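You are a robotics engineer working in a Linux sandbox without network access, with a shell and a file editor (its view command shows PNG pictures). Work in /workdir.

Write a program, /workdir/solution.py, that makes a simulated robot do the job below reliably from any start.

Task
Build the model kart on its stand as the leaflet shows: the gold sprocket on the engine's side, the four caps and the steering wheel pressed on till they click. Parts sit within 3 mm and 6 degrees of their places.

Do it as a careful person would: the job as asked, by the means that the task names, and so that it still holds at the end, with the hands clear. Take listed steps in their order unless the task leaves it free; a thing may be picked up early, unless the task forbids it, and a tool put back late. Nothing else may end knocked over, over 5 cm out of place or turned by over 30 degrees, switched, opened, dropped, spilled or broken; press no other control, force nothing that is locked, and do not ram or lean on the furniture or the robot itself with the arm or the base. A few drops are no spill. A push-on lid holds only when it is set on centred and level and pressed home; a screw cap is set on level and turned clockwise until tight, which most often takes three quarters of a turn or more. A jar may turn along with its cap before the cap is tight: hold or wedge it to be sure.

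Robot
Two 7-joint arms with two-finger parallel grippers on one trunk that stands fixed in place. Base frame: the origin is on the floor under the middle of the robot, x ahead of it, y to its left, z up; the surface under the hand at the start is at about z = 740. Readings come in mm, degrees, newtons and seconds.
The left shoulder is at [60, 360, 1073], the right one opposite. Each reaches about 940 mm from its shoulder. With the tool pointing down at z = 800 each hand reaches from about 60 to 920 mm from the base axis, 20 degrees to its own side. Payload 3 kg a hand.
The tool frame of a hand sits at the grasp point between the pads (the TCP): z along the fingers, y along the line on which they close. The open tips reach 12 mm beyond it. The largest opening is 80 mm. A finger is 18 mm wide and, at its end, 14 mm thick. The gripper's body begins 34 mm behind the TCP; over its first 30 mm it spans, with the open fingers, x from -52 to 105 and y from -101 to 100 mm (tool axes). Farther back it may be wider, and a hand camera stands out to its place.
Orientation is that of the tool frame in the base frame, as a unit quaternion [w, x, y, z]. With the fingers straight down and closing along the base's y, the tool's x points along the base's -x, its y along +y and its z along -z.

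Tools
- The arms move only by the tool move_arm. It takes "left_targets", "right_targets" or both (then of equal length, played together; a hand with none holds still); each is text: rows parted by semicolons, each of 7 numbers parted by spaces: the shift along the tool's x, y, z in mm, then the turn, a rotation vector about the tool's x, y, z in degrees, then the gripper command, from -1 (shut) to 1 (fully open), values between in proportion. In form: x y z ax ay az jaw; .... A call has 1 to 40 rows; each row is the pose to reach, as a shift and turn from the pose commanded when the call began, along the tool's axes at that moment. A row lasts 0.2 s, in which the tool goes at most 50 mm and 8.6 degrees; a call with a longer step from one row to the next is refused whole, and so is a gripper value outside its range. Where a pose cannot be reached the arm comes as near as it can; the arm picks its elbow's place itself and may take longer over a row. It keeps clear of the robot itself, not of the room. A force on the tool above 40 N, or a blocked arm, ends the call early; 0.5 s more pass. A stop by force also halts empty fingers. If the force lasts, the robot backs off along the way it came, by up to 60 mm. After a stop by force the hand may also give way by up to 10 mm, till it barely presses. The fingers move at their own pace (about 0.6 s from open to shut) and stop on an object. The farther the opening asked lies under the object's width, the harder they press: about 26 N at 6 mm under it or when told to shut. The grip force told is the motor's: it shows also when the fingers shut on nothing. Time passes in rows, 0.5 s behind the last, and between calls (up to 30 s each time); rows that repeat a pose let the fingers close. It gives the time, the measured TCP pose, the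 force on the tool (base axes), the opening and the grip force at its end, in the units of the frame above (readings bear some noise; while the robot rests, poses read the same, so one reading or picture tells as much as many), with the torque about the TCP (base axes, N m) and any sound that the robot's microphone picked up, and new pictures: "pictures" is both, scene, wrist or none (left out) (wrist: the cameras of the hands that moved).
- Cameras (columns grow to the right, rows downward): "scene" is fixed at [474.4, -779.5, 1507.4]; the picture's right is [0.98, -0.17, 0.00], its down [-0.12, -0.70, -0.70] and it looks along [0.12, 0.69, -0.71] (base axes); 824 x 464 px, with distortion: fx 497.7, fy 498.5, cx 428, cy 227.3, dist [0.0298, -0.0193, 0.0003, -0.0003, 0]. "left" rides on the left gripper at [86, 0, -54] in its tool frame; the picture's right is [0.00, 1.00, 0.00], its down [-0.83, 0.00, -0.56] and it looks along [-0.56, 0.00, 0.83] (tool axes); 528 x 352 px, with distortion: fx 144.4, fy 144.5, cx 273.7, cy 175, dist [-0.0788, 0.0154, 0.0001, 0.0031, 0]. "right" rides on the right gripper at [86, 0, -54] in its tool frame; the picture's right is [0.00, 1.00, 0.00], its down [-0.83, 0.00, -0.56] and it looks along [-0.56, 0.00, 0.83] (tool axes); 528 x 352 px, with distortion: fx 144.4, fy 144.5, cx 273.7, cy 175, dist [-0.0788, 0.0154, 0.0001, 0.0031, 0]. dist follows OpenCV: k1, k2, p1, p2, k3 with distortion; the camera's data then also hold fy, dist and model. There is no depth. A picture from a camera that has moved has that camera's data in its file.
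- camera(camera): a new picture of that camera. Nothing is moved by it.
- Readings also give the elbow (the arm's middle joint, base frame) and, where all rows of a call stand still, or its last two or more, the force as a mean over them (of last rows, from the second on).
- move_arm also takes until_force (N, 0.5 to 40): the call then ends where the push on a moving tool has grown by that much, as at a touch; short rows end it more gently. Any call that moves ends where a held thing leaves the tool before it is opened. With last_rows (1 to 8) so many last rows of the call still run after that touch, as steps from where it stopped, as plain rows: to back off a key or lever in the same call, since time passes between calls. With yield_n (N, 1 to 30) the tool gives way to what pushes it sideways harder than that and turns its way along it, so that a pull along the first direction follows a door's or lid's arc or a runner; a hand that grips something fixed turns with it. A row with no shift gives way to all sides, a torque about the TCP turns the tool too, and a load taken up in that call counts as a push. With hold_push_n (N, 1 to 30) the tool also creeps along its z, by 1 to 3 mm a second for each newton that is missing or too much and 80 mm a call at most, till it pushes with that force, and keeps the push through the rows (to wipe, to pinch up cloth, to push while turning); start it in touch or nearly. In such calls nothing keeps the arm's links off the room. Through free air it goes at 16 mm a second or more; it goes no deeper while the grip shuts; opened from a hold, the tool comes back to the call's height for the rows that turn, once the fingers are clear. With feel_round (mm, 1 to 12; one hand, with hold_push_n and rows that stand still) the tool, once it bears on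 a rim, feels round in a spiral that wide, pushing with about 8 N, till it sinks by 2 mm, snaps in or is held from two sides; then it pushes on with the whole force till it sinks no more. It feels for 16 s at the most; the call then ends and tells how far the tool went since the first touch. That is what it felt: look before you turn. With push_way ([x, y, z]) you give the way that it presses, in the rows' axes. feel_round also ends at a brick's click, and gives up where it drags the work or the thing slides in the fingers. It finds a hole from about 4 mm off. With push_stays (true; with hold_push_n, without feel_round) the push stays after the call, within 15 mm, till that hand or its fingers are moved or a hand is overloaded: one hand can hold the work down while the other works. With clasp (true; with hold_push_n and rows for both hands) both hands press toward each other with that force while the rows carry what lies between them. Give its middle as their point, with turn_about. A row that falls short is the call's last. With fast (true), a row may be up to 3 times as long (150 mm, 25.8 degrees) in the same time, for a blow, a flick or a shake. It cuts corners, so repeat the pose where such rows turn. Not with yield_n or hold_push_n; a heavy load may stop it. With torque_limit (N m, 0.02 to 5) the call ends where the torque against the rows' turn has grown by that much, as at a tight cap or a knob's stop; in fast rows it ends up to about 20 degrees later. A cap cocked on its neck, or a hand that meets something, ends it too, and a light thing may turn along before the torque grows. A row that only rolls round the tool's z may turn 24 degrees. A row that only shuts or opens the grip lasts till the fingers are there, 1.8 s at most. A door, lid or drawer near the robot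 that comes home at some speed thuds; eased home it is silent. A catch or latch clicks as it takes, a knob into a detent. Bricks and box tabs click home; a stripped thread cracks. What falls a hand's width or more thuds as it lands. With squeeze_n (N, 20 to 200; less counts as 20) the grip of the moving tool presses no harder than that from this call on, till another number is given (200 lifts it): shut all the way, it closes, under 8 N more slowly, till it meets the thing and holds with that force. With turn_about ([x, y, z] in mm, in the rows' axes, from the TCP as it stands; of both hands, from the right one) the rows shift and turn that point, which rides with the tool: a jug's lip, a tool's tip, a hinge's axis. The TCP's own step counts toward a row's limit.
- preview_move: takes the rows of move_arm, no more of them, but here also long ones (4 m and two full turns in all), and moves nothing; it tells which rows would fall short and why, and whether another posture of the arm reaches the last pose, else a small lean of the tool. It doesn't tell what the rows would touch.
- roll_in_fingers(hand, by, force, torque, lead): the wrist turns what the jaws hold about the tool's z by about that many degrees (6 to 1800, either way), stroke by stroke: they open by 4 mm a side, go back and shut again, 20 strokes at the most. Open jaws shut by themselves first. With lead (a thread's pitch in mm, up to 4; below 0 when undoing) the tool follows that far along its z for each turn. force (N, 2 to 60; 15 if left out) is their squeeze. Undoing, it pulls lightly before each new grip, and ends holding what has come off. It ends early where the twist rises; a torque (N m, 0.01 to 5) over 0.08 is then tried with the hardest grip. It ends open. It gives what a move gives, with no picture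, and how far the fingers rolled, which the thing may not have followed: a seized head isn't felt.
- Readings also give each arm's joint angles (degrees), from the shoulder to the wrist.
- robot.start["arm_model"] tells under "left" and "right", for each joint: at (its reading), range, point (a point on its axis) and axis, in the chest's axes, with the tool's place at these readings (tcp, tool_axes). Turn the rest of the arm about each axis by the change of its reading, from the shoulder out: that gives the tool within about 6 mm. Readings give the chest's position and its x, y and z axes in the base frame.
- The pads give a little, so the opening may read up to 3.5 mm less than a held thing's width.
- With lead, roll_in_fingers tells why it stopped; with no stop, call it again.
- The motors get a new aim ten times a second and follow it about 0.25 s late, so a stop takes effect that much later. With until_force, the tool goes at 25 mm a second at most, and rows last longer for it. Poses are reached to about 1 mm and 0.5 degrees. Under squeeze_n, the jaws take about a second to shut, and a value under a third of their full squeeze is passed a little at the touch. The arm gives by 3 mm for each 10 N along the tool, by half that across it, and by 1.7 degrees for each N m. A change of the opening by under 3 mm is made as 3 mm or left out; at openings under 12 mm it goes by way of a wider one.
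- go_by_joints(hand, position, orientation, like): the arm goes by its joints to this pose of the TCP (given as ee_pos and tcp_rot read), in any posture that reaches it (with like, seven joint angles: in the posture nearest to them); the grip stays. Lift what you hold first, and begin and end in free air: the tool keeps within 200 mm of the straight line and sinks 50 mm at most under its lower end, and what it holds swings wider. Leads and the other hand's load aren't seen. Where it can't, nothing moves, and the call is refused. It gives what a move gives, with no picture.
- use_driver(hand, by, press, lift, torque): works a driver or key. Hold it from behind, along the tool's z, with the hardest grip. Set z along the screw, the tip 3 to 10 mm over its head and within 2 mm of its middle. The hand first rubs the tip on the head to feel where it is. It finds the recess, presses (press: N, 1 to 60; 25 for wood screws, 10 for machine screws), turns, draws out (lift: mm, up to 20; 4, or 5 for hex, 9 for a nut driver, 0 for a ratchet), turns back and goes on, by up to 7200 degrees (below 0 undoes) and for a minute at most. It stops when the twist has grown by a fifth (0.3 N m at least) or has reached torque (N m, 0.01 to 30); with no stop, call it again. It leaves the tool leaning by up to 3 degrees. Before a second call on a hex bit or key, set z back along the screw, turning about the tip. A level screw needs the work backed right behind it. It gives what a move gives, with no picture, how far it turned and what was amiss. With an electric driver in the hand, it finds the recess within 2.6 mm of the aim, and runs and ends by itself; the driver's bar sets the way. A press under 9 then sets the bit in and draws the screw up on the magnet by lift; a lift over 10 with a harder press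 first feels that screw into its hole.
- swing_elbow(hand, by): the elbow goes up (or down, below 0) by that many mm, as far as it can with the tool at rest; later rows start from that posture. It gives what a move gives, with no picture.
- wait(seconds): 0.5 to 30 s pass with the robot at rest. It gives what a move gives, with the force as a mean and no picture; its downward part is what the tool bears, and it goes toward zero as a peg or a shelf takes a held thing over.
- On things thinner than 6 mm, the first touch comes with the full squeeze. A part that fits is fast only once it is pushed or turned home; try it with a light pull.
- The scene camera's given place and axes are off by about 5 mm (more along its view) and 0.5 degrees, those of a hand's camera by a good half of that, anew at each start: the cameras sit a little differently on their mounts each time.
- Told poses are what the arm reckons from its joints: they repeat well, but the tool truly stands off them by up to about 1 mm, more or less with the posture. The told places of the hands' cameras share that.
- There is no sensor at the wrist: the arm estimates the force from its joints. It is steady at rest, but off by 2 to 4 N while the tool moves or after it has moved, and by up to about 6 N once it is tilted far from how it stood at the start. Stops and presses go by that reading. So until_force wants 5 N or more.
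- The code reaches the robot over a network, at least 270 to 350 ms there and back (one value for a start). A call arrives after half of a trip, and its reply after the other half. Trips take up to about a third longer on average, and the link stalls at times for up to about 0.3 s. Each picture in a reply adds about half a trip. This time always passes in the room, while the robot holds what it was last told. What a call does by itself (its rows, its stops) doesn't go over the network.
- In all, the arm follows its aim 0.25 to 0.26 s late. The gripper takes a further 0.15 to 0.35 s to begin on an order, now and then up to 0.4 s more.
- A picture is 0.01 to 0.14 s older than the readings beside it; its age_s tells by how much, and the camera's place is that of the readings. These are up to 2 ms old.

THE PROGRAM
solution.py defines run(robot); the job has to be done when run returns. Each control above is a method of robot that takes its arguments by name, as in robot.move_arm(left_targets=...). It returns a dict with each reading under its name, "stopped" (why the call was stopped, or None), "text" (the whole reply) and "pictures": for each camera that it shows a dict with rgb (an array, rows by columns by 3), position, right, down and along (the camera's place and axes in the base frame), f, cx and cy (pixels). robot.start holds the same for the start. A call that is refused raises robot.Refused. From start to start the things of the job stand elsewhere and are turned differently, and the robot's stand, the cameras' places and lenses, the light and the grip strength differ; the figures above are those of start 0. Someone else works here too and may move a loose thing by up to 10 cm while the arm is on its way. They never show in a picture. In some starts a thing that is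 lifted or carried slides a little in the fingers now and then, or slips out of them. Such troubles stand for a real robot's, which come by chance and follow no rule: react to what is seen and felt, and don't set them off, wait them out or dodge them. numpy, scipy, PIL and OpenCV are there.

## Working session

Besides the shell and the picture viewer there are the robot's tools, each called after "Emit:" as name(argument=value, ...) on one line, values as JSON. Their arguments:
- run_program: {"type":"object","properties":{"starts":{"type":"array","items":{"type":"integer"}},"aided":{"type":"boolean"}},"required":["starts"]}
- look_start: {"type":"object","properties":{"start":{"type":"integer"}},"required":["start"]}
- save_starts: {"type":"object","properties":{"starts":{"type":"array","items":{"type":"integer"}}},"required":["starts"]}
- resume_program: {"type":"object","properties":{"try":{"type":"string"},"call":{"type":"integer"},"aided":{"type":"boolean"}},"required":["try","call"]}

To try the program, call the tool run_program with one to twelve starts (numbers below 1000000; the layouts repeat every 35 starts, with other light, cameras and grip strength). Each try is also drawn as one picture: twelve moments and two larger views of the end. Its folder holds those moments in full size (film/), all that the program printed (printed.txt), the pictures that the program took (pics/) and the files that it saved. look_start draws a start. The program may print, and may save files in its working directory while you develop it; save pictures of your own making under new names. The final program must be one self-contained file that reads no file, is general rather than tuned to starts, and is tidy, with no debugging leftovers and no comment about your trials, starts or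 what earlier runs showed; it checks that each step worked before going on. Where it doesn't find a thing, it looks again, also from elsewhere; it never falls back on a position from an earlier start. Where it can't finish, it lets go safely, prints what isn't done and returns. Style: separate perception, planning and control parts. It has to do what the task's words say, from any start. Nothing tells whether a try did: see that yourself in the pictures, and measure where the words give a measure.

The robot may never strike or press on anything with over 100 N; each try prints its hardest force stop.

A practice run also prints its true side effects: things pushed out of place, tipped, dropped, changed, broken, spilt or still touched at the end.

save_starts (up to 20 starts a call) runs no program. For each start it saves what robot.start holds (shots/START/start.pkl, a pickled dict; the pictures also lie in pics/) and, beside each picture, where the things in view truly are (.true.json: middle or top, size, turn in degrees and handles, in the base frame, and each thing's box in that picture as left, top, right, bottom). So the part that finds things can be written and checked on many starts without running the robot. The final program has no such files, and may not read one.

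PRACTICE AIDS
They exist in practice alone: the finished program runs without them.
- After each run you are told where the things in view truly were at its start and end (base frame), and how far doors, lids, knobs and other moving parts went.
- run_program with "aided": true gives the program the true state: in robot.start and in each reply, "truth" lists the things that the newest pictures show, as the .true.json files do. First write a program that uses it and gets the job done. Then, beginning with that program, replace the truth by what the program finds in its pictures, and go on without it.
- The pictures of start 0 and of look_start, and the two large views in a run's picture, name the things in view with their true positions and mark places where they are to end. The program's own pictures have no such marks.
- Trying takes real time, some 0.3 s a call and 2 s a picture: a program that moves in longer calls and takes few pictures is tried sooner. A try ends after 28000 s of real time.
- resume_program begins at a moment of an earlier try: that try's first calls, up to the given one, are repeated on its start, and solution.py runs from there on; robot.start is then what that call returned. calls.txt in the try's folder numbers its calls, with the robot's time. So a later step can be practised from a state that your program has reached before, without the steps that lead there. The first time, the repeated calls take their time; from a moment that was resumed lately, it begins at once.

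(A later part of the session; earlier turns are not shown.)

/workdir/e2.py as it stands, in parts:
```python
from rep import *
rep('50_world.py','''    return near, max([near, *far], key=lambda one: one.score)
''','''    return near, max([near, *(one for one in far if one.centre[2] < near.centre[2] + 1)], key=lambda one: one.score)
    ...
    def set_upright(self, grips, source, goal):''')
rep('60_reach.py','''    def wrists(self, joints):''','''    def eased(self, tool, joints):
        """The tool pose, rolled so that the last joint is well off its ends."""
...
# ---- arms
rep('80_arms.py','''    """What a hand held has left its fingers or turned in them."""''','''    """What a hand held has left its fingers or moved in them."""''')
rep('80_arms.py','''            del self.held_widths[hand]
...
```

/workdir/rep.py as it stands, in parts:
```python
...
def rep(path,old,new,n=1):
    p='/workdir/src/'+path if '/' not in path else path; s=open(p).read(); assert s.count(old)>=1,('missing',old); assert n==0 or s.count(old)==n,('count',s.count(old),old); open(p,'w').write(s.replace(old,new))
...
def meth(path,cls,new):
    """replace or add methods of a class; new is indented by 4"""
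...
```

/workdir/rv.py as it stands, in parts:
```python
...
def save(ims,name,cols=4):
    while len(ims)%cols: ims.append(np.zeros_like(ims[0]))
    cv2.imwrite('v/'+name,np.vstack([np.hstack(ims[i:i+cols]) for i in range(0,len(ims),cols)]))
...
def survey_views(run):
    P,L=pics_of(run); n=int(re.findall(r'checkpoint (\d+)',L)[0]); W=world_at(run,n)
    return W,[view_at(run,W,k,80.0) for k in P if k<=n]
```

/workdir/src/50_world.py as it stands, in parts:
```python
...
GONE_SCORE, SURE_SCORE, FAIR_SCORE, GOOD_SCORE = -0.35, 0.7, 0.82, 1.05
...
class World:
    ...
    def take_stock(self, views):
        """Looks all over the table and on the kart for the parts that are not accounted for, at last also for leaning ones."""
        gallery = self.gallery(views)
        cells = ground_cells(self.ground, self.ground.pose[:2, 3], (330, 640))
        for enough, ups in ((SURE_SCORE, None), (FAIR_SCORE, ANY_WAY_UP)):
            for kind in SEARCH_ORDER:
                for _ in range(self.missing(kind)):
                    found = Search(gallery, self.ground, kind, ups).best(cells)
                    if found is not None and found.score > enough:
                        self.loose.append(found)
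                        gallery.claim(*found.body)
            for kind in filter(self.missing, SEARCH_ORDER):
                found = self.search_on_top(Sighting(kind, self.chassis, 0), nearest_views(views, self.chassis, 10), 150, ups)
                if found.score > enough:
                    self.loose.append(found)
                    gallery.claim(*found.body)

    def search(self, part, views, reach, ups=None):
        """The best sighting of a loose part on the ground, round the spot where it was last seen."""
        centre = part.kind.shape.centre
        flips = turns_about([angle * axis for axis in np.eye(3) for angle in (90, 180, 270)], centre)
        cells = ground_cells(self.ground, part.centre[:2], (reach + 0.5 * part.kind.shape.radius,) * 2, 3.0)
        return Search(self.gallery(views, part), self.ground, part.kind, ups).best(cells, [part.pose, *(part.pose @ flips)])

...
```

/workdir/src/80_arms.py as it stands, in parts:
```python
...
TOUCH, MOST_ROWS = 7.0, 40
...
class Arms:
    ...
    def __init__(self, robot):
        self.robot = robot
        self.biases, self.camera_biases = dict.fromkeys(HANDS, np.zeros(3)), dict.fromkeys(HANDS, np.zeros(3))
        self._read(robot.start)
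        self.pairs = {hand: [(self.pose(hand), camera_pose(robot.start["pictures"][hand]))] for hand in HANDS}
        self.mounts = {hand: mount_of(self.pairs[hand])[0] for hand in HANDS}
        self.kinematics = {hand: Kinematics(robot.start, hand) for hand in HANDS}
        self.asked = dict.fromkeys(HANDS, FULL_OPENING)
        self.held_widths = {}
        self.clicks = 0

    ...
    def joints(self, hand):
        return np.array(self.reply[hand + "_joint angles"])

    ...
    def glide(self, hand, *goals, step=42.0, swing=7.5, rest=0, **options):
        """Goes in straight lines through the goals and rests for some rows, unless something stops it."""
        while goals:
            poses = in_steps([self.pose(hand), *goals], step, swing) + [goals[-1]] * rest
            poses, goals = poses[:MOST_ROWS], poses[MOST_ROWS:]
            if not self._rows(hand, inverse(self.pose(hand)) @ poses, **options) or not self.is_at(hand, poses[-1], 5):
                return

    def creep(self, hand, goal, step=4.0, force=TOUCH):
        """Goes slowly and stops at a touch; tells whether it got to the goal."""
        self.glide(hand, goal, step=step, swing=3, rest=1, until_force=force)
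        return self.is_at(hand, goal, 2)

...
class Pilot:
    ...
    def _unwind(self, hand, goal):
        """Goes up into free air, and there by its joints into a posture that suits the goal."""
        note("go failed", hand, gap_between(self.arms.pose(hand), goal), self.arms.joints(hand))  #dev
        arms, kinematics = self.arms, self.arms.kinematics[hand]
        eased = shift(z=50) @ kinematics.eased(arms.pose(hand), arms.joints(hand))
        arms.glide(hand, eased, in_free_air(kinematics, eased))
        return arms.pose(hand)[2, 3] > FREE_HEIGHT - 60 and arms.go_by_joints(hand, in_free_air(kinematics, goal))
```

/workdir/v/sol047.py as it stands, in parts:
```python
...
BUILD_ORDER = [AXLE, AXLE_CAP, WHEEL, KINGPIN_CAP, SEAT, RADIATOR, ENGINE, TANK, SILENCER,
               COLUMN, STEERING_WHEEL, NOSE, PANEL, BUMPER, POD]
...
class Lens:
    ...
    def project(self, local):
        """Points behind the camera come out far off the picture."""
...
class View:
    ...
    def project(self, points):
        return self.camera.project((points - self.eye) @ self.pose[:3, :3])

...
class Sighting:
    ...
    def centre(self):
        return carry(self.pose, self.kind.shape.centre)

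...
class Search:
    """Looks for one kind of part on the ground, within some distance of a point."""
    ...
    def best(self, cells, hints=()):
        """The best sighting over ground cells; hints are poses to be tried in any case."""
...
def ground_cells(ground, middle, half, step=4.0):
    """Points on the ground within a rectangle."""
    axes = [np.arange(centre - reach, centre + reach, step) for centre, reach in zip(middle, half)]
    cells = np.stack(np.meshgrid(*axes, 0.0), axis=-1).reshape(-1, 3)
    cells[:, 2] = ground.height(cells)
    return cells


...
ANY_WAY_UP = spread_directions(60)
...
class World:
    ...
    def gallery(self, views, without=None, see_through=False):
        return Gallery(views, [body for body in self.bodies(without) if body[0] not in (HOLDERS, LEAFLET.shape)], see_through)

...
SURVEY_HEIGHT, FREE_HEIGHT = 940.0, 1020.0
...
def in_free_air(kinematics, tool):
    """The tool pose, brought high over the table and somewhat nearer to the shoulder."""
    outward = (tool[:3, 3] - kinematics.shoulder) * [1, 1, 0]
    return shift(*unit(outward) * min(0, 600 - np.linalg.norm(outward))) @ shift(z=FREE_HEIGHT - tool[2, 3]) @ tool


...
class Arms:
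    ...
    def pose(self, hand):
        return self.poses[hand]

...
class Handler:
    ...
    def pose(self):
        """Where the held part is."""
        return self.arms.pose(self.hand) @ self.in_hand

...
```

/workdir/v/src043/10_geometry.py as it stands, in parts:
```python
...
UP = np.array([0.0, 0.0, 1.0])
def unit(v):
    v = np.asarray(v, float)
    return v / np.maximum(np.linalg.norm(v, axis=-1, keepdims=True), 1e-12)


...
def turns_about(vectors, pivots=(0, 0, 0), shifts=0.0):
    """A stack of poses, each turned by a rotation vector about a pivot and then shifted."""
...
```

```bash
cd /workdir; export OMP_NUM_THREADS=1 OPENBLAS_NUM_THREADS=1; cat > t9.py <<'E'
from rv import *
W,V=survey_views('048_start274')
p=np.array([807,57,764.])
V0=V
V=sorted(V,key=lambda v:np.linalg.norm(v.eye-p))[:8]
ims=[]
for v in V:
    r=v.project(p[None]); r=r[0] if isinstance(r,tuple) else r
    u=np.array(r).ravel()[:2]
    print(v.eye.round(),u.round())
    im=np.asarray(v.image)
    im=(im/im.max()*255).astype(np.uint8) if im.dtype!=np.uint8 else im
    im=cv2.copyMakeBorder(im[...,:3],80,80,80,80,0)
    x,y=int(np.clip(u[0],0,527))+80,int(np.clip(u[1],0,351))+80
    ims.append(cv2.resize(im[y-60:y+60,x-60:x+60,::-1],None,fx=2.5,fy=2.5,interpolation=cv2.INTER_CUBIC))
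save(ims,'a.png')
seat=[k for k in BUILD_ORDER if k.name=='seat'][0]
g=W.gallery(V0)
cells=ground_cells(W.ground,W.ground.pose[:2,3],(330,640))
for ups in (None,ANY_WAY_UP):
    f=Search(g,W.ground,seat,ups).best(cells); print('all',f.centre.round(1),round(f.score,2))
    f=Search(g,W.ground,seat,ups).best(ground_cells(W.ground,p[:2],(60,60))); print('near',f.centre.round(1),round(f.score,2))
E
python t9.py
```

```text
[750.  49. 942.] [265.  11.]
[695.  51. 942.] [278. 171.]
[749. 176. 941.] [414.   5.]
[750. -80. 940.] [120.   8.]
[696. 179. 942.] [193. 170.]
[695. -79. 939.] [366. 170.]
[565.  51. 941.] [277. 226.]
[748. 304. 942.] [637. -41.]
all [799.6  56.9 768. ] 0.47
near [807.5  57.3 763.9] 1.39
all [299.8 215.2 759.5] 0.47
near [807.   57.2 763.8] 1.32
```

View /workdir/v/a.png

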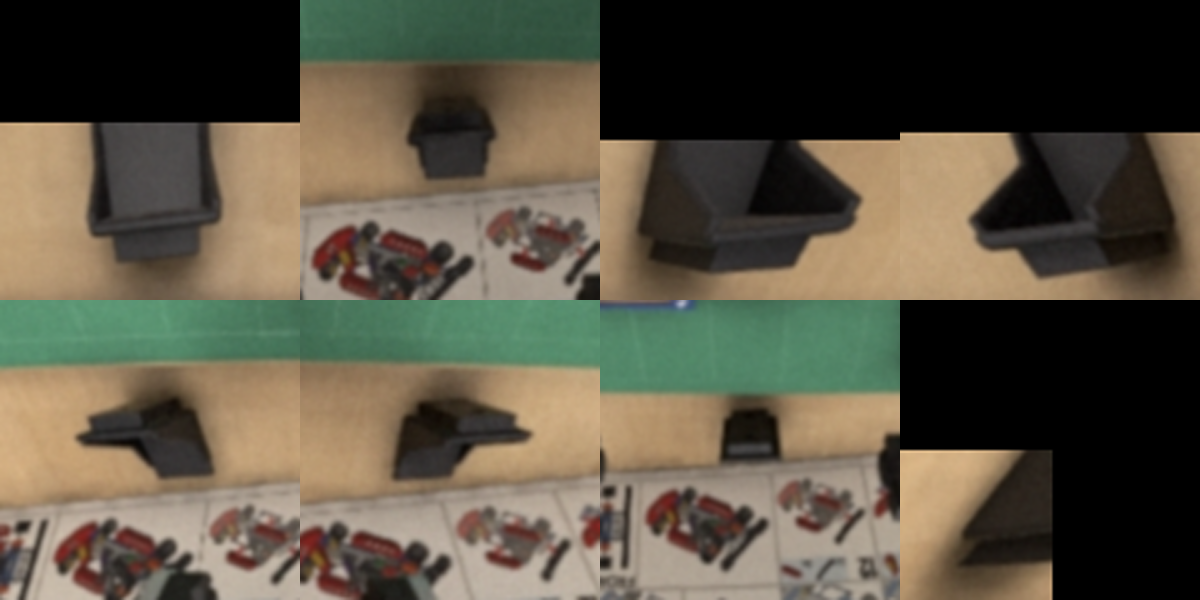

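```bash
cd /workdir; export OMP_NUM_THREADS=1 OPENBLAS_NUM_THREADS=1; cp -r src v/src048; cat > t9.py <<'E'
from rv import *
for run,name in (('046_start256','engine'),('037_start191','engine'),('039_start201','seat')):
    W,V0=survey_views(run)
    kind=[k for k in BUILD_ORDER if k.name==name][0]
    g=W.gallery(V0)
    cells=ground_cells(W.ground,W.ground.pose[:2,3],(330,640))
    print(run,[l[:110] for l in open('runs/%s/log.txt'%run) if l.startswith('examine '+name)][0])
    for ups in (None,):
        f=Search(g,W.ground,kind,ups).best(cells); print('all',f.centre.round(1),round(f.score,2))
        f=Search(g,W.ground,kind,ups).best(ground_cells(W.ground,f.centre[:2],(50,50),3.0),[f.pose]); print('near',f.centre.round(1),round(f.score,2))
E
python t9.py; for r in 046_start256 037_start191 039_start201; do grep -n "checkpoint" runs/$r/log.txt | awk '{printf "%s ", $3}'; echo; done
```

```text
046_start256 examine engine (0.95, array([0.2, 1.2]), 'at 636.5 338.5 774.1 yaw 22 tilt 0 TRUE ngine [ 0.5  0.5 -2.1] yaw 2
all [632.1 340.5 774.4] 0.41
near [636.3 338.5 774.4] 0.93
037_start191 examine engine (1.09, array([0.7, 1.3]), 'at 707.3 324.2 774.8 yaw -28 tilt 0 TRUE ngine [ 0.7 -0.2 -2.8] yaw 
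all [706.5 328.8 774.5] 0.4
near [707.8 324.3 774.1] 0.96
039_start201 examine seat (1.22, array([1.2, 0.9]), 'at 775.7 256.0 775.3 yaw -21 tilt 15 TRUE  seat [-0.7 -0.   0.7] yaw -
all [775.7 256.3 776.1] 1.36
near [775.7 256.2 776.1] 1.36
66 115 166 215 237 260 284 308 331 354 446 474 500 522 545 569 590 613 635 657 
66 88 110 137 159 180 202 223 245 270 423 449 475 497 518 539 559 581 602 623 
66 87 108 156 176 196 217 239 401 446 466 487 509 534 557 581 605 626 648 668 
```

```bash
cd /workdir; cat devtail.py | head -90; cat build.sh; cat rep.py; sed -n '/^def route/,/^def /p' src/66_planner.py | head -60
```

```text
# ---- dev tail ----
import os, pickle, time, traceback, resource
_log = {}
def note(*a):
    if 'f' in _log: print(*a, file=_log['f'], flush=True)
def tell(p): return '[%.1f %.1f %.1f | %.1f %.1f %.1f]' % (*p[:3, 3], *rotvec(p))
def show(p):
    s = 'at %.1f %.1f %.1f yaw %.0f tilt %.0f' % (*p.centre, np.degrees(np.arctan2(p.pose[1, 0], p.pose[0, 0])), tilt_of(p.pose))
    T = [t for t in _log.get('truth') or [] if p.kind.name.split()[-1] in t['name'] and np.linalg.norm(p.centre - t['centre']) < 25]
    if T:
        t = min(T, key=lambda t: np.linalg.norm(p.centre - t['centre'])); s += ' TRUE %s %s yaw %s tilt %s' % (t['name'][-5:], np.round(t['centre'] - p.centre, 1), t['yaw'], t['tilt'])
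    return s
class Proxy:
    def __init__(s, robot): s.robot, s.start, s.Refused, s.n = robot, robot.start, robot.Refused, 0
    def __getattr__(s, name):
        def call(**k):
            r = getattr(s.robot, name)(**k); s.n += 1; h = k.get('hand') or k.get('camera') or ('left' if 'left_targets' in k else 'right')
            if r.get('truth'): _log['truth'] = r['truth']
            o = {a: b for a, b in k.items() if 'targets' not in a and a not in ('position', 'orientation', 'like', 'push_way')}
            rows = k.get(h + '_targets', '').count(';') + 1; extra = {a: b for a, b in r.items() if (a not in s.start or a == 'heard') and a != 'pictures' and 'joints allow' not in a and 'mean force' not in a and 'stopped in' not in a and 'stops so' not in a}
            if name != 'camera': note('   #%d t%.0f %s %s %dr %s -> %s F%s w%.1f %s %s' % (s.n, r['time'], name[:4], h[0], rows, o or '', r[h + '_ee_pos'], r[h + '_wrist_force'], r[h + '_grip_width'], (r['stopped'] or '').replace('the force on the tool changed by as much as was asked', 'TOUCH').replace('stopped in ', '')[:70], extra or ''))
            else: note('   #%d pic %s' % (s.n, h[0]))
            return r
        return call
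def checkpoint(b):
    w = b.world; n = b.arms.robot.n
    pickle.dump(dict(n=n, cameras=w.cameras, chassis=w.chassis, ground=w.ground.pose, leaflet=w.leaflet, loose=[(p.kind.name, p.pose, p.score) for p in w.loose], fitted=[(k.name, p) for k, p in w.fitted], kin=b.arms.kinematics, asked=b.arms.asked, out=b.pilot.out) and
        dict(n=n, cameras={h: {a: v for a, v in vars(c).items() if a != 'sources'} for h, c in w.cameras.items()}, chassis=w.chassis, ground=w.ground.pose, leaflet=w.leaflet, loose=[(p.kind.name, p.pose, p.score) for p in w.loose], fitted=[(k.name, p) for k, p in w.fitted], start=_log['start'], biases=b.arms.biases, asked=b.arms.asked, out=b.pilot.out), open('state%d.pkl' % n, 'wb'))
    note('== checkpoint', n, 'fitted', len(w.fitted), 'real %.0f cpu %.0f MB %.0f' % (time.time() - _log['t0'], time.process_time(), resource.getrusage(0).ru_maxrss / 1024))
def restore(w, d):
    K = {k.name: k for k in BUILD_ORDER}
    for h, c in d['cameras'].items():
        cam = w.cameras[h] = Camera.__new__(Camera); vars(cam).update({'bias': np.zeros(3), **c})
        flat = (np.stack(np.meshgrid(*map(np.arange, FLAT_SIZE)), axis=-1) - FLAT_MIDDLE) / FLAT_FOCAL; cam.sources = cam.project(np.dstack([flat, np.ones(flat.shape[:2])])).astype(np.float32)
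    w.chassis, w.ground, w.leaflet = d['chassis'], Ground(d['ground']), d['leaflet']; w.loose = [Sighting(K[n], p, s) for n, p, s in d['loose']]
    w.fitted = [(K[n], min(K[n].places, key=lambda q: np.abs(q - p).sum())) for n, p in d['fitted']]
Arms._pose0 = staticmethod(lambda r, h: frame(r[h + '_ee_pos'], Rotation.from_quat(np.roll(r[h + '_tcp_rot'], -1)).as_matrix()))
Slip.__init__ = lambda s: note('SLIP')
_run, _first, _fit = run, Scout.first_survey, Builder.fit
def run(robot):
    _log.update(f=open('log.txt', 'w'), t0=time.time()); P = Proxy(robot); d = None
    if robot.start['time'] > 1:
        d = pickle.load(open(open('/workdir/resume.txt').read().strip(), 'rb')); P.n = d['n']; P.start = {**d['start'], **robot.start}; P.start['pictures'] = {h: dict(position=(m := Arms._pose0(P.start, h) @ d['cameras'][h]['in_tool'])[:3, 3], right=m[:3, 0], down=m[:3, 1], along=m[:3, 2]) for h in HANDS}
    _log['start'] = {k: P.start[k] for k in ('arm_model', 'chest position', 'chest axes')}
    def first(s):
        if d is None:
            _first(s); note('mounts', *(tell(m) for m in s.arms.mounts.values()), *(b.round(2) for b in s.arms.biases.values()), *(b.round(2) for b in s.arms.camera_biases.values())); note('survey', tell(s.world.chassis), [(p.kind.name, round(p.score, 2), round(tilt_of(p.pose))) for p in s.world.loose if p.score < 1 or not p.upright], 'missing', [k.name for k in BUILD_ORDER if s.world.missing(k)]); checkpoint(s)
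        else: restore(s.world, d); s.arms.asked, s.pilot.out, s.arms.biases = d['asked'], d['out'], d['biases']; s.arms.mounts = {h: c.in_tool for h, c in s.world.cameras.items()}; s.arms.follow_cameras(s.world.cameras)
    def fit(s, kind, place):
        if not any(k is kind and p is place for k, p in s.world.fitted):
            if len(s.world.fitted) >= STOP_AT: raise Trouble('dev stop')
            note('=====', kind.name); return _fit(s, kind, place)
    Scout.first_survey, Builder.fit = first, fit
    try: _run(P)
    except Exception: note(traceback.format_exc()); print(traceback.format_exc()[-600:])
    note('END real %.0f cpu %.0f' % (time.time() - _log['t0'], time.process_time()))
import numpy as _np; _np.set_printoptions(legacy='1.25')
#!/bin/bash
# ./build.sh [stop_at] : kart.py and dev solution.py ; ./build.sh final : clean solution.py
cd /workdir; cat src/*.py devtail.py > kart.py
if [ "$1" = final ]; then cat src/*.py | grep -v '#dev$' > solution.py; else (cat kart.py; echo "STOP_AT = ${1:-99}") > solution.py; fi
"""rep(path, old, new): exact unique replace"""
def rep(path,old,new,n=1):
    p='/workdir/src/'+path if '/' not in path else path; s=open(p).read(); assert s.count(old)>=1,('missing',old); assert n==0 or s.count(old)==n,('count',s.count(old),old); open(p,'w').write(s.replace(old,new))
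import ast
def meth(path,cls,new):
    """replace or add methods of a class; new is indented by 4"""
    import textwrap
    p='/workdir/src/'+path; src=textwrap.dedent(new).strip('\n'); NL=src.split('\n')
    for f in ast.parse(src).body:
        s=open(p).read(); L=s.split('\n'); C=[c for c in ast.parse(s).body if getattr(c,'name','')==cls][0]
        st=min([f.lineno]+[d.lineno for d in f.decorator_list]); t=[('    '+l if l else l) for l in NL[st-1:f.end_lineno]]
        o=[g for g in C.body if getattr(g,'name',0)==f.name]
        if o: o=o[0]; L[min([o.lineno]+[d.lineno for d in o.decorator_list])-1:o.end_lineno]=t
        else: L[C.end_lineno:C.end_lineno]=['']+t
        open(p,'w').write('\n'.join(L))
def drop(path,name,cls=None):
    p='/workdir/src/'+path; s=open(p).read(); L=s.split('\n'); B=ast.parse(s).body
    if cls: B=[c for c in B if getattr(c,'name','')==cls][0].body
    o=[g for g in B if getattr(g,'name',0)==name][0]; del L[min([o.lineno]+[d.lineno for d in o.decorator_list])-(2 if cls else 3):o.end_lineno]; open(p,'w').write('\n'.join(L))
def fn(path,new):
    from setfn import setfn; setfn('/workdir/src/'+path,new.strip('\n'))
def route(kinematics, room, start, joints, goal, probes):
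    """Waypoints that lead up and across to the goal or to right above it, and keep the probes clear of things in the room."""
    last = kinematics.solve([goal])[0][0]
    middle = kinematics.forward((last + joints)[None] / 2)[0][0]
    middle[:3, 3] = (start[:3, 3] + goal[:3, 3]) / 2
    across = np.array([start, middle, goal] if abs(last[6] - joints[6]) > 90 else [start, goal])
    routes = []
    for back in (0, 50, 100):
        way = np.array([across[0], *(shift(-back) @ across), across[-1]] if back else across)
        while room is not None and (lift := room.lift(carry(np.array(in_steps([way[0], *way], 12, 5)), probes))) > -HEADROOM:
            way[:, 2, 3] = np.maximum(way[:, 2, 3], way[:, 2, 3].min() + lift + HEADROOM + 3)
        routes.append((way[:, 2, 3].min() + 0.5 * back, way))
    return min(routes, key=lambda way: way[0])[1]
```

```bash
cd /workdir; export OMP_NUM_THREADS=1 OPENBLAS_NUM_THREADS=1; python - <<'E'
from rep import *
meth('60_reach.py','Kinematics','''
    def hoisted(self, tool, height):
        """The tool pose once the whole arm has swung up about the shoulder, which spares the wrist's joints."""
        outward = (tool[:3, 3] - self.shoulder) * [1, 1, 0]
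        angle = np.degrees((height - tool[2, 3]) / np.linalg.norm(outward))
        return turns_about([angle * np.cross(unit(outward), UP)], self.shoulder)[0] @ tool
''')
rep('80_arms.py','''        arms.glide(hand, eased, in_free_air(kinematics, eased))
''','''        arms.glide(hand, eased, in_free_air(kinematics, eased))
        if arms.pose(hand)[2, 3] < FREE_HEIGHT - 60:
            arms.creep(hand, kinematics.hoisted(arms.pose(hand), FREE_HEIGHT), step=8, force=2 * TOUCH)
''')
rep('50_world.py','''        cells = ground_cells(self.ground, self.ground.pose[:2, 3], (330, 640))
        for enough''','''        for enough''')
rep('50_world.py','''                    found = Search(gallery, self.ground, kind, ups).best(cells)
                    if found is not None and found.score > enough:''','''                    found = self.search_table(gallery, kind, ups)
                    if found is not None and found.score > enough:''')
rep('50_world.py','''    def search(self, part, views, reach, ups=None):''','''    def search_table(self, gallery, kind, ups):
        """The best sighting of a kind anywhere on the table, or None; round a weak one the search is made again, more finely."""
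        search = Search(gallery, self.ground, kind, ups)
        found = search.best(ground_cells(self.ground, self.ground.pose[:2, 3], (330, 640)))
        if found is not None and found.score < FAIR_SCORE:
            found = search.best(ground_cells(self.ground, found.centre[:2], (50, 50), 3.0), [found.pose])
        return found

    def search(self, part, views, reach, ups=None):''')
E
sed -n '/^def turns_about/,/^def /p' src/10_geometry.py; sed -n '/def eased/,$p' src/60_reach.py; ./build.sh 15; grep -n "checkpoint" runs/048_start274/log.txt | sed -n 14,17p; echo /workdir/runs/048_start274/state566.pkl > resume.txt
```

```text
def turns_about(vectors, pivots=(0, 0, 0), shifts=0.0):
    """A stack of poses, each turned by a rotation vector about a pivot and then shifted."""
    poses = np.tile(np.eye(4), (len(vectors), 1, 1))
    poses[:, :3, :3] = Rotation.from_rotvec(vectors, degrees=True).as_matrix()
    pivots = np.broadcast_to(pivots, (len(vectors), 3))
    poses[:, :3, 3] = pivots - np.einsum("nij,nj->ni", poses[:, :3, :3], pivots) + shifts
    return poses


def inverse(pose):
    def eased(self, tool, joints):
        """The tool pose, rolled so that the last joint is well off its ends."""
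        roll = np.clip(joints[6], self.low[6] + 40, self.high[6] - 40) - joints[6]
        return tool @ turn(z=roll * np.sign(self.axes[6] @ self.tool[:3, 2]))

    def wrists(self, joints):
        """Where the middle of the wrist is for rows of joint angles."""
        poses = np.tile(np.eye(4), (len(joints), 1, 1))
        for k in range(4):
            poses = poses @ turns_about(np.outer(joints[:, k] - self.at[k], self.axes[k]), self.points[k])
        return carry(poses, self.points[5])

    def hoisted(self, tool, height):
        """The tool pose once the whole arm has swung up about the shoulder, which spares the wrist's joints."""
        outward = (tool[:3, 3] - self.shoulder) * [1, 1, 0]
        angle = np.degrees((height - tool[2, 3]) / np.linalg.norm(outward))
        return turns_about([angle * np.cross(unit(outward), UP)], self.shoulder)[0] @ tool


933:== checkpoint 541 fitted 13 real 756 cpu 120 MB 442
977:== checkpoint 566 fitted 14 real 788 cpu 123 MB 442
1412:== checkpoint 810 fitted 15 real 986 cpu 164 MB 442
1460:== checkpoint 833 fitted 16 real 1009 cpu 168 MB 442
```

Emit:
resume_program(try="048_start274", call=566, aided=true)

```text
start 274: the program ran to its end; ended at 1141 s after 31 calls; force stops 0; side effects: none; picture: runs/049_start274/film.png
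truly, at the start (base frame, mm): kart rear axle middle [643.0, 185.0, 770.0], turned -90.0 degrees; kart front wheel middle [700.0, -235.0, 769.0], turned -90.0 degrees; side pod middle [412.0, -11.0, 751.0], turned 92.0 degrees; kart front wheel middle [626.0, -252.0, 768.0], turned -30.0 degrees; side pod middle [559.0, -334.0, 761.0], turned -150.0 degrees; kart seat middle [807.0, 57.0, 764.0], turned -175.0 degrees; kart engine middle [600.0, 316.0, 772.0], turned -84.0 degrees; kart radiator middle [431.0, 393.0, 775.0], turned -166.0 degrees; kart silencer middle [535.0, 365.0, 766.0], turned -97.0 degrees; steering column middle [635.0, -315.0, 776.0], turned -90.0 degrees; kart fuel tank middle [736.0, -163.0, 766.0], turned 115.0 degrees; number panel middle [674.0, -185.0, 777.0], turned -153.0 degrees; nose cone middle [538.0, -464.0, 757.0], turned -139.0 degrees; kart rear bumper middle [688.0, 386.0, 764.0], turned -95.0 degrees; axle cap middle [526.0, 250.0, 756.0], turned -88.0 degrees; kingpin cap middle [706.0, -276.0, 756.0], turned 148.0 degrees
truly, at the end (base frame, mm): kart rear axle middle [595.0, 65.0, 781.0], turned -90.0 degrees; kart front wheel middle [533.0, -96.0, 779.0], turned 90.0 degrees; side pod middle [412.0, -11.0, 751.0], turned 92.0 degrees; kart front wheel middle [656.0, -97.0, 779.0], turned -90.0 degrees; side pod middle [559.0, -334.0, 761.0], turned -150.0 degrees; kart seat middle [596.0, 20.0, 797.0], turned -90.0 degrees; kart engine middle [555.0, 18.0, 790.0], turned -92.0 degrees; kart radiator middle [637.0, 17.0, 793.0], turned -90.0 degrees; kart silencer middle [596.0, 93.0, 784.0], turned -90.0 degrees; steering column middle [595.0, -37.0, 794.0], turned -91.0 degrees; kart fuel tank middle [595.0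, -70.0, 784.0], turned 90.0 degrees; number panel middle [674.0, -184.0, 777.0], turned -153.0 degrees; nose cone middle [594.0, -141.0, 779.0], turned -90.0 degrees; kart rear bumper middle [688.0, 386.0, 764.0], turned -95.0 degrees; axle cap middle [641.0, 64.0, 792.0], turned -90.0 degrees; kingpin cap middle [643.0, -97.0, 793.0], turned 177.0 degrees
Stopped: dev stop
Not fitted: number panel, rear bumper, side pod, side pod, a pressed-on part that came loose
```

```bash
cd /workdir; grep -v "settle\|pic " runs/049_start274/log.txt | cut -c1-200 | sed -n 8,60p
```

```text
   #574 t1100 move r 4r  -> [606.3, -463.6, 825.4] F[0.4, 0.3, -0.6] w79.7  
examine nose cone (1.29, array([0.2, 0.1]), 'at 538.1 -464.8 755.8 yaw -140 tilt 12 TRUE  cone [-0.1  0.8  1.2] yaw -139.0 tilt 11')
plan nose cone ('right', True, False, 3.1, 32.302768727298826, 46.302768727298826, 43.302768727298826, '[554.8 -487.0 767.1 | -58.0 -133.1 -30.4]', '[5.7 25.7 27.1 | 110.4 -110.4 29.6]')
   #576 t1104 move r 8r  -> [554.8, -487.3, 832.3] F[-1.1, 0.8, 0.7] w46.7  
   #577 t1107 move r 10r {'until_force': 14.0} -> [554.2, -485.6, 792.0] F[0.7, 1.2, -1.5] w46.7  
confirm [-0.6 -1.5 0.3 | -0.2 0.3 -0.0] 0.69 [0.2 -0.1 -0.1 | -0.1 -1.0 0.1] 0.57 at 538.1 -464.8 755.8 yaw -140 tilt 11 TRUE  cone [-0.1  0.8  1.2] yaw -139.0 tilt 11
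   #579 t1110 move r 8r {'until_force': 7.0} -> [555.8, -487.2, 767.1] F[-0.7, 1.9, 0.1] w46.7  
   #580 t1112 move r 2r {'until_force': 7.0} -> [554.3, -486.9, 767.3] F[0.4, 0.5, -0.8] w46.7  
reach True [0.1 -0.8 -0.2 | 0.1 0.2 -0.0]
   #581 t1114 move r 1r  -> [554.3, -486.9, 767.2] F[0.7, 0.4, -0.7] w32.0  
grip 32.0 32.302768727298826
   #582 t1116 move r 5r {'until_force': 14.0} -> [554.7, -486.0, 783.0] F[0.5, 0.9, -2.4] w32.0  
   #583 t1117 move r 2r  -> [554.9, -486.6, 807.5] F[0.7, 0.1, -3.2] w32.0  
in hand [0.7 -0.0 0.2 | -0.5 0.1 0.6] 1.5 at 538.1 -463.6 796.0 yaw -141 tilt 11 TRUE  cone [-0.1 -0.4  1. ] yaw -141.0 tilt 11
   #585 t1121 move r 11r  -> [619.8, -140.3, 837.8] F[0.5, 1.4, -0.3] w32.0  
   #586 t1122 move r 4r {'until_force': 14.0} -> [621.9, -141.0, 826.8] F[-0.2, 2.0, 0.5] w32.0  
in hand [-0.1 0.1 0.1 | -0.1 0.1 -0.1] 1.38 at 595.5 -141.3 811.2 yaw -90 tilt 0 TRUE  cone [0.5 0.3 0.8] yaw -90.0 tilt 1
   #588 t1126 move r 7r {'until_force': 10.5} -> [622.6, -140.4, 804.6] F[0.3, 2.4, 0.8] w32.0  
in hand [0.3 0.2 -0.3 | -0.1 -0.3 -0.2] 1.34 at 596.0 -140.0 789.2 yaw -90 tilt 1 TRUE  cone [1.  0.  0.8] yaw -90.0 tilt 1
chassis [0.5 -0.6 0.9 | 0.3 0.0 -0.3] 0.54 1626
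aim [-1.8 1.9 10.5 | -0.0 0.4 0.3]
   #590 t1128 move r 2r {'until_force': 10.5} -> [620.6, -142.3, 805.1] F[1.4, 1.5, -1.6] w32.0  
in hand [0.0 0.0 -0.0 | -0.0 0.0 -0.1] 1.3 at 594.3 -142.4 790.0 yaw -90 tilt 1 TRUE  cone [ 0.7  0.4 -0. ] yaw -90.0 tilt 1
chassis [0.6 -0.9 1.0 | 0.2 0.0 -0.3] 0.54 1667
aim [0.6 0.6 11.2 | 0.2 0.1 -0.1]
   #592 t1130 move r 2r {'until_force': 7.0} -> [620.1, -141.7, 802.8] F[0.8, 0.2, -1.1] w32.0  
   #593 t1133 move r 16r {'until_force': 7.0} -> [620.0, -141.6, 794.1] F[0.9, 0.6, 2.4] w32.0 row 13 (right hand): TOUCH; the commanded pose now lies on the row's l 
down [-0.3 -0.3  0.5]
   #594 t1134 move r 1r  -> [619.9, -141.7, 794.2] F[0.4, 0.9, 1.0] w42.9  
   #595 t1136 move r 4r  -> [619.6, -141.7, 818.8] F[0.5, 1.2, -2.4] w42.9  
inspect nose cone 1 [-0.2 -0.0 0.2 | 0.4 -1.3 -0.0] 1.39 True at 593.7 -141.3 779.2 yaw -90 tilt 1 TRUE  cone [ 0.3  0.3 -0.2] yaw -90.0 tilt 0
== checkpoint 596 fitted 15 real 32 cpu 8 MB 192
Traceback (most recent call last):
  File "solution.py", line 2922, in run
    builder.build()
    ~~~~~~~~~~~~~^^
  File "solution.py", line 2804, in build
    visits[id(place)] += 1 if self.fit(kind, place) else 2
                              ~~~~~~~~^^^^^^^^^^^^^
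  File "solution.py", line 2981, in fit
    if len(s.world.fitted) >= STOP_AT: raise Trouble('dev stop')
                                       ^^^^^^^^^^^^^^^^^^^^^^^^^
<run_path>.Trouble: dev stop

   #597 t1141 move r 14r  -> [430.1, -498.7, 1052.6] F[1.4, 0.5, 0.6] w42.9  
END real 33 cpu 8
```

Emit:
resume_program(try="048_start274", call=599, aided=true)

```text
start 274: the program ran to its end; ended at 1369 s after 102 calls; force stops 0; side effects: none; picture: runs/050_start274/film.png
truly, at the start (base frame, mm): kart rear axle middle [643.0, 185.0, 770.0], turned -90.0 degrees; kart front wheel middle [700.0, -235.0, 769.0], turned -90.0 degrees; side pod middle [412.0, -11.0, 751.0], turned 92.0 degrees; kart front wheel middle [626.0, -252.0, 768.0], turned -30.0 degrees; side pod middle [559.0, -334.0, 761.0], turned -150.0 degrees; kart seat middle [807.0, 57.0, 764.0], turned -175.0 degrees; kart engine middle [600.0, 316.0, 772.0], turned -84.0 degrees; kart radiator middle [431.0, 393.0, 775.0], turned -166.0 degrees; kart silencer middle [535.0, 365.0, 766.0], turned -97.0 degrees; steering column middle [635.0, -315.0, 776.0], turned -90.0 degrees; kart fuel tank middle [736.0, -163.0, 766.0], turned 115.0 degrees; number panel middle [674.0, -185.0, 777.0], turned -153.0 degrees; nose cone middle [538.0, -464.0, 757.0], turned -139.0 degrees; kart rear bumper middle [688.0, 386.0, 764.0], turned -95.0 degrees; axle cap middle [526.0, 250.0, 756.0], turned -88.0 degrees; kingpin cap middle [706.0, -276.0, 756.0], turned 148.0 degrees
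truly, at the end (base frame, mm): kart rear axle middle [595.0, 65.0, 781.0], turned -90.0 degrees; kart front wheel middle [533.0, -97.0, 779.0], turned 90.0 degrees; side pod middle [412.0, -11.0, 751.0], turned 92.0 degrees; kart front wheel middle [656.0, -97.0, 779.0], turned -90.0 degrees; side pod middle [559.0, -334.0, 761.0], turned -150.0 degrees; kart seat middle [596.0, 20.0, 797.0], turned -90.0 degrees; kart engine middle [555.0, 18.0, 790.0], turned -92.0 degrees; kart radiator middle [637.0, 17.0, 793.0], turned -90.0 degrees; kart silencer middle [596.0, 93.0, 784.0], turned -90.0 degrees; steering column middle [595.0, -37.0, 794.0], turned -91.0 degrees; kart fuel tank middle [595.0, -70.0, 784.0], turned 90.0 degrees; number panel middle [674.0, -184.0, 777.0], turned -153.0 degrees; nose cone middle [594.0, -141.0, 779.0], turned -90.0 degrees; kart rear bumper middle [688.0, 386.0, 764.0], turned -95.0 degrees; axle cap middle [642.0, 64.0, 792.0], turned -90.0 degrees; kingpin cap middle [643.0, -97.0, 793.0], turned 177.0 degrees
Stopped: dev stop
Not fitted: number panel, rear bumper, side pod, side pod, a pressed-on part that came loose
```

```bash
cd /workdir; grep -v "settle\|pic " runs/050_start274/log.txt | cut -c1-190 | sed -n 1,22p; grep -c "go failed" runs/050_start274/log.txt;  grep "examine\|plan" runs/050_start274/log.txt | cut -c1-150
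```

```text
===== nose cone
make way? number panel 0.8
elbow right [ 16.  13.   1. 144.  61.  31.  39.] [-36.  48.  54. 114. 163. -33. -83.] [315.0, -466.1, 1247.2]
   #567 t1158 swin r 1r {'hand': 'right', 'by': 300} -> [479.8, -199.9, 829.2] F[1.2, 2.6, -0.4] w79.7  
      now [-36.  48.  54. 114. 163. -33. -83.] [315.0, -466.1, 1247.2]
   #568 t1163 move r 25r  -> [552.8, -362.3, 829.9] F[0.2, 1.0, -0.8] w79.7  
go failed right (46.32574318399481, 33.47034540893237) [-19.4  35.7  22.8 107.1 163.6 -32.8  39.6]
   #569 t1164 move r 6r  -> [550.2, -362.4, 841.2] F[1.8, 1.4, -0.8] w79.7  
   #570 t1173 move r 26r {'until_force': 14.0} -> [601.3, -362.5, 1031.1] F[1.9, -0.5, 1.1] w79.7  
   #571 t1178 go_b r 1r {'hand': 'right'} -> [571.8, -404.4, 1020.3] F[2.5, 1.8, 0.1] w79.7  
   #572 t1180 move r 6r  -> [573.1, -403.4, 825.4] F[0.2, 0.3, 2.0] w79.7  
   #574 t1183 move r 4r  -> [468.3, -463.3, 826.2] F[2.5, 1.9, 0.5] w79.7  
examine nose cone None
   #576 t1202 move r 26r  -> [504.3, -523.7, 825.7] F[1.3, 0.9, 0.6] w79.7  
   #578 t1205 move r 4r  -> [606.4, -464.3, 825.8] F[0.9, 1.9, 1.0] w79.7  
examine nose cone None
   #580 t1220 move r 9r  -> [428.9, -498.0, 1049.8] F[1.4, 0.7, -1.4] w79.7  
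   #581 t1222 move l 6r  -> [506.2, 433.3, 890.2] F[-1.6, 1.5, 1.9] w79.7  
   #583 t1225 move l 5r  -> [506.3, 305.4, 889.6] F[-0.4, -0.2, 2.0] w79.7  
   #585 t1228 move l 5r  -> [506.8, 175.9, 890.2] F[-1.6, 1.3, 0.9] w79.7  
   #587 t1230 move l 5r  -> [507.1, 48.2, 889.8] F[-1.3, 1.3, 1.5] w79.7  
   #589 t1232 move l 5r  -> [646.6, 49.0, 890.3] F[-1.6, -0.3, 0.0] w79.7  
1
examine nose cone None
examine nose cone None
examine nose cone (1.65, array([0.6, 0.2]), 'at 460.2 -181.9 760.8 yaw -0 tilt 0 TRUE  cone [-0.2 -0.1  0.2] yaw 0.0 tilt 0')
plan nose cone ('right', True, False, 2.8, 32.302768727298826, 46.302768727298826, 43.302768727298826, '[460.2 -156.2 776.2 | 110.3 -110.5 29.6]', '[5
```

```bash
cd /workdir; export OMP_NUM_THREADS=1 OPENBLAS_NUM_THREADS=1; rm -f resume.txt; ./build.sh final; python lint.py; cp solution.py v/final_b.py; rm -rf v/src051; cp -r src v/src051; grep -n "note(\|checkpoint\|truth\|open(\|#dev\|pickle" solution.py | head; wc solution.py; awk 'length>135' solution.py | wc -l
```

```text
unused globals []
unused methods [] unused attrs []
unknown attrs ['append', 'values']
lines 2904 long []
  2904  17322 151303 solution.py
0
```

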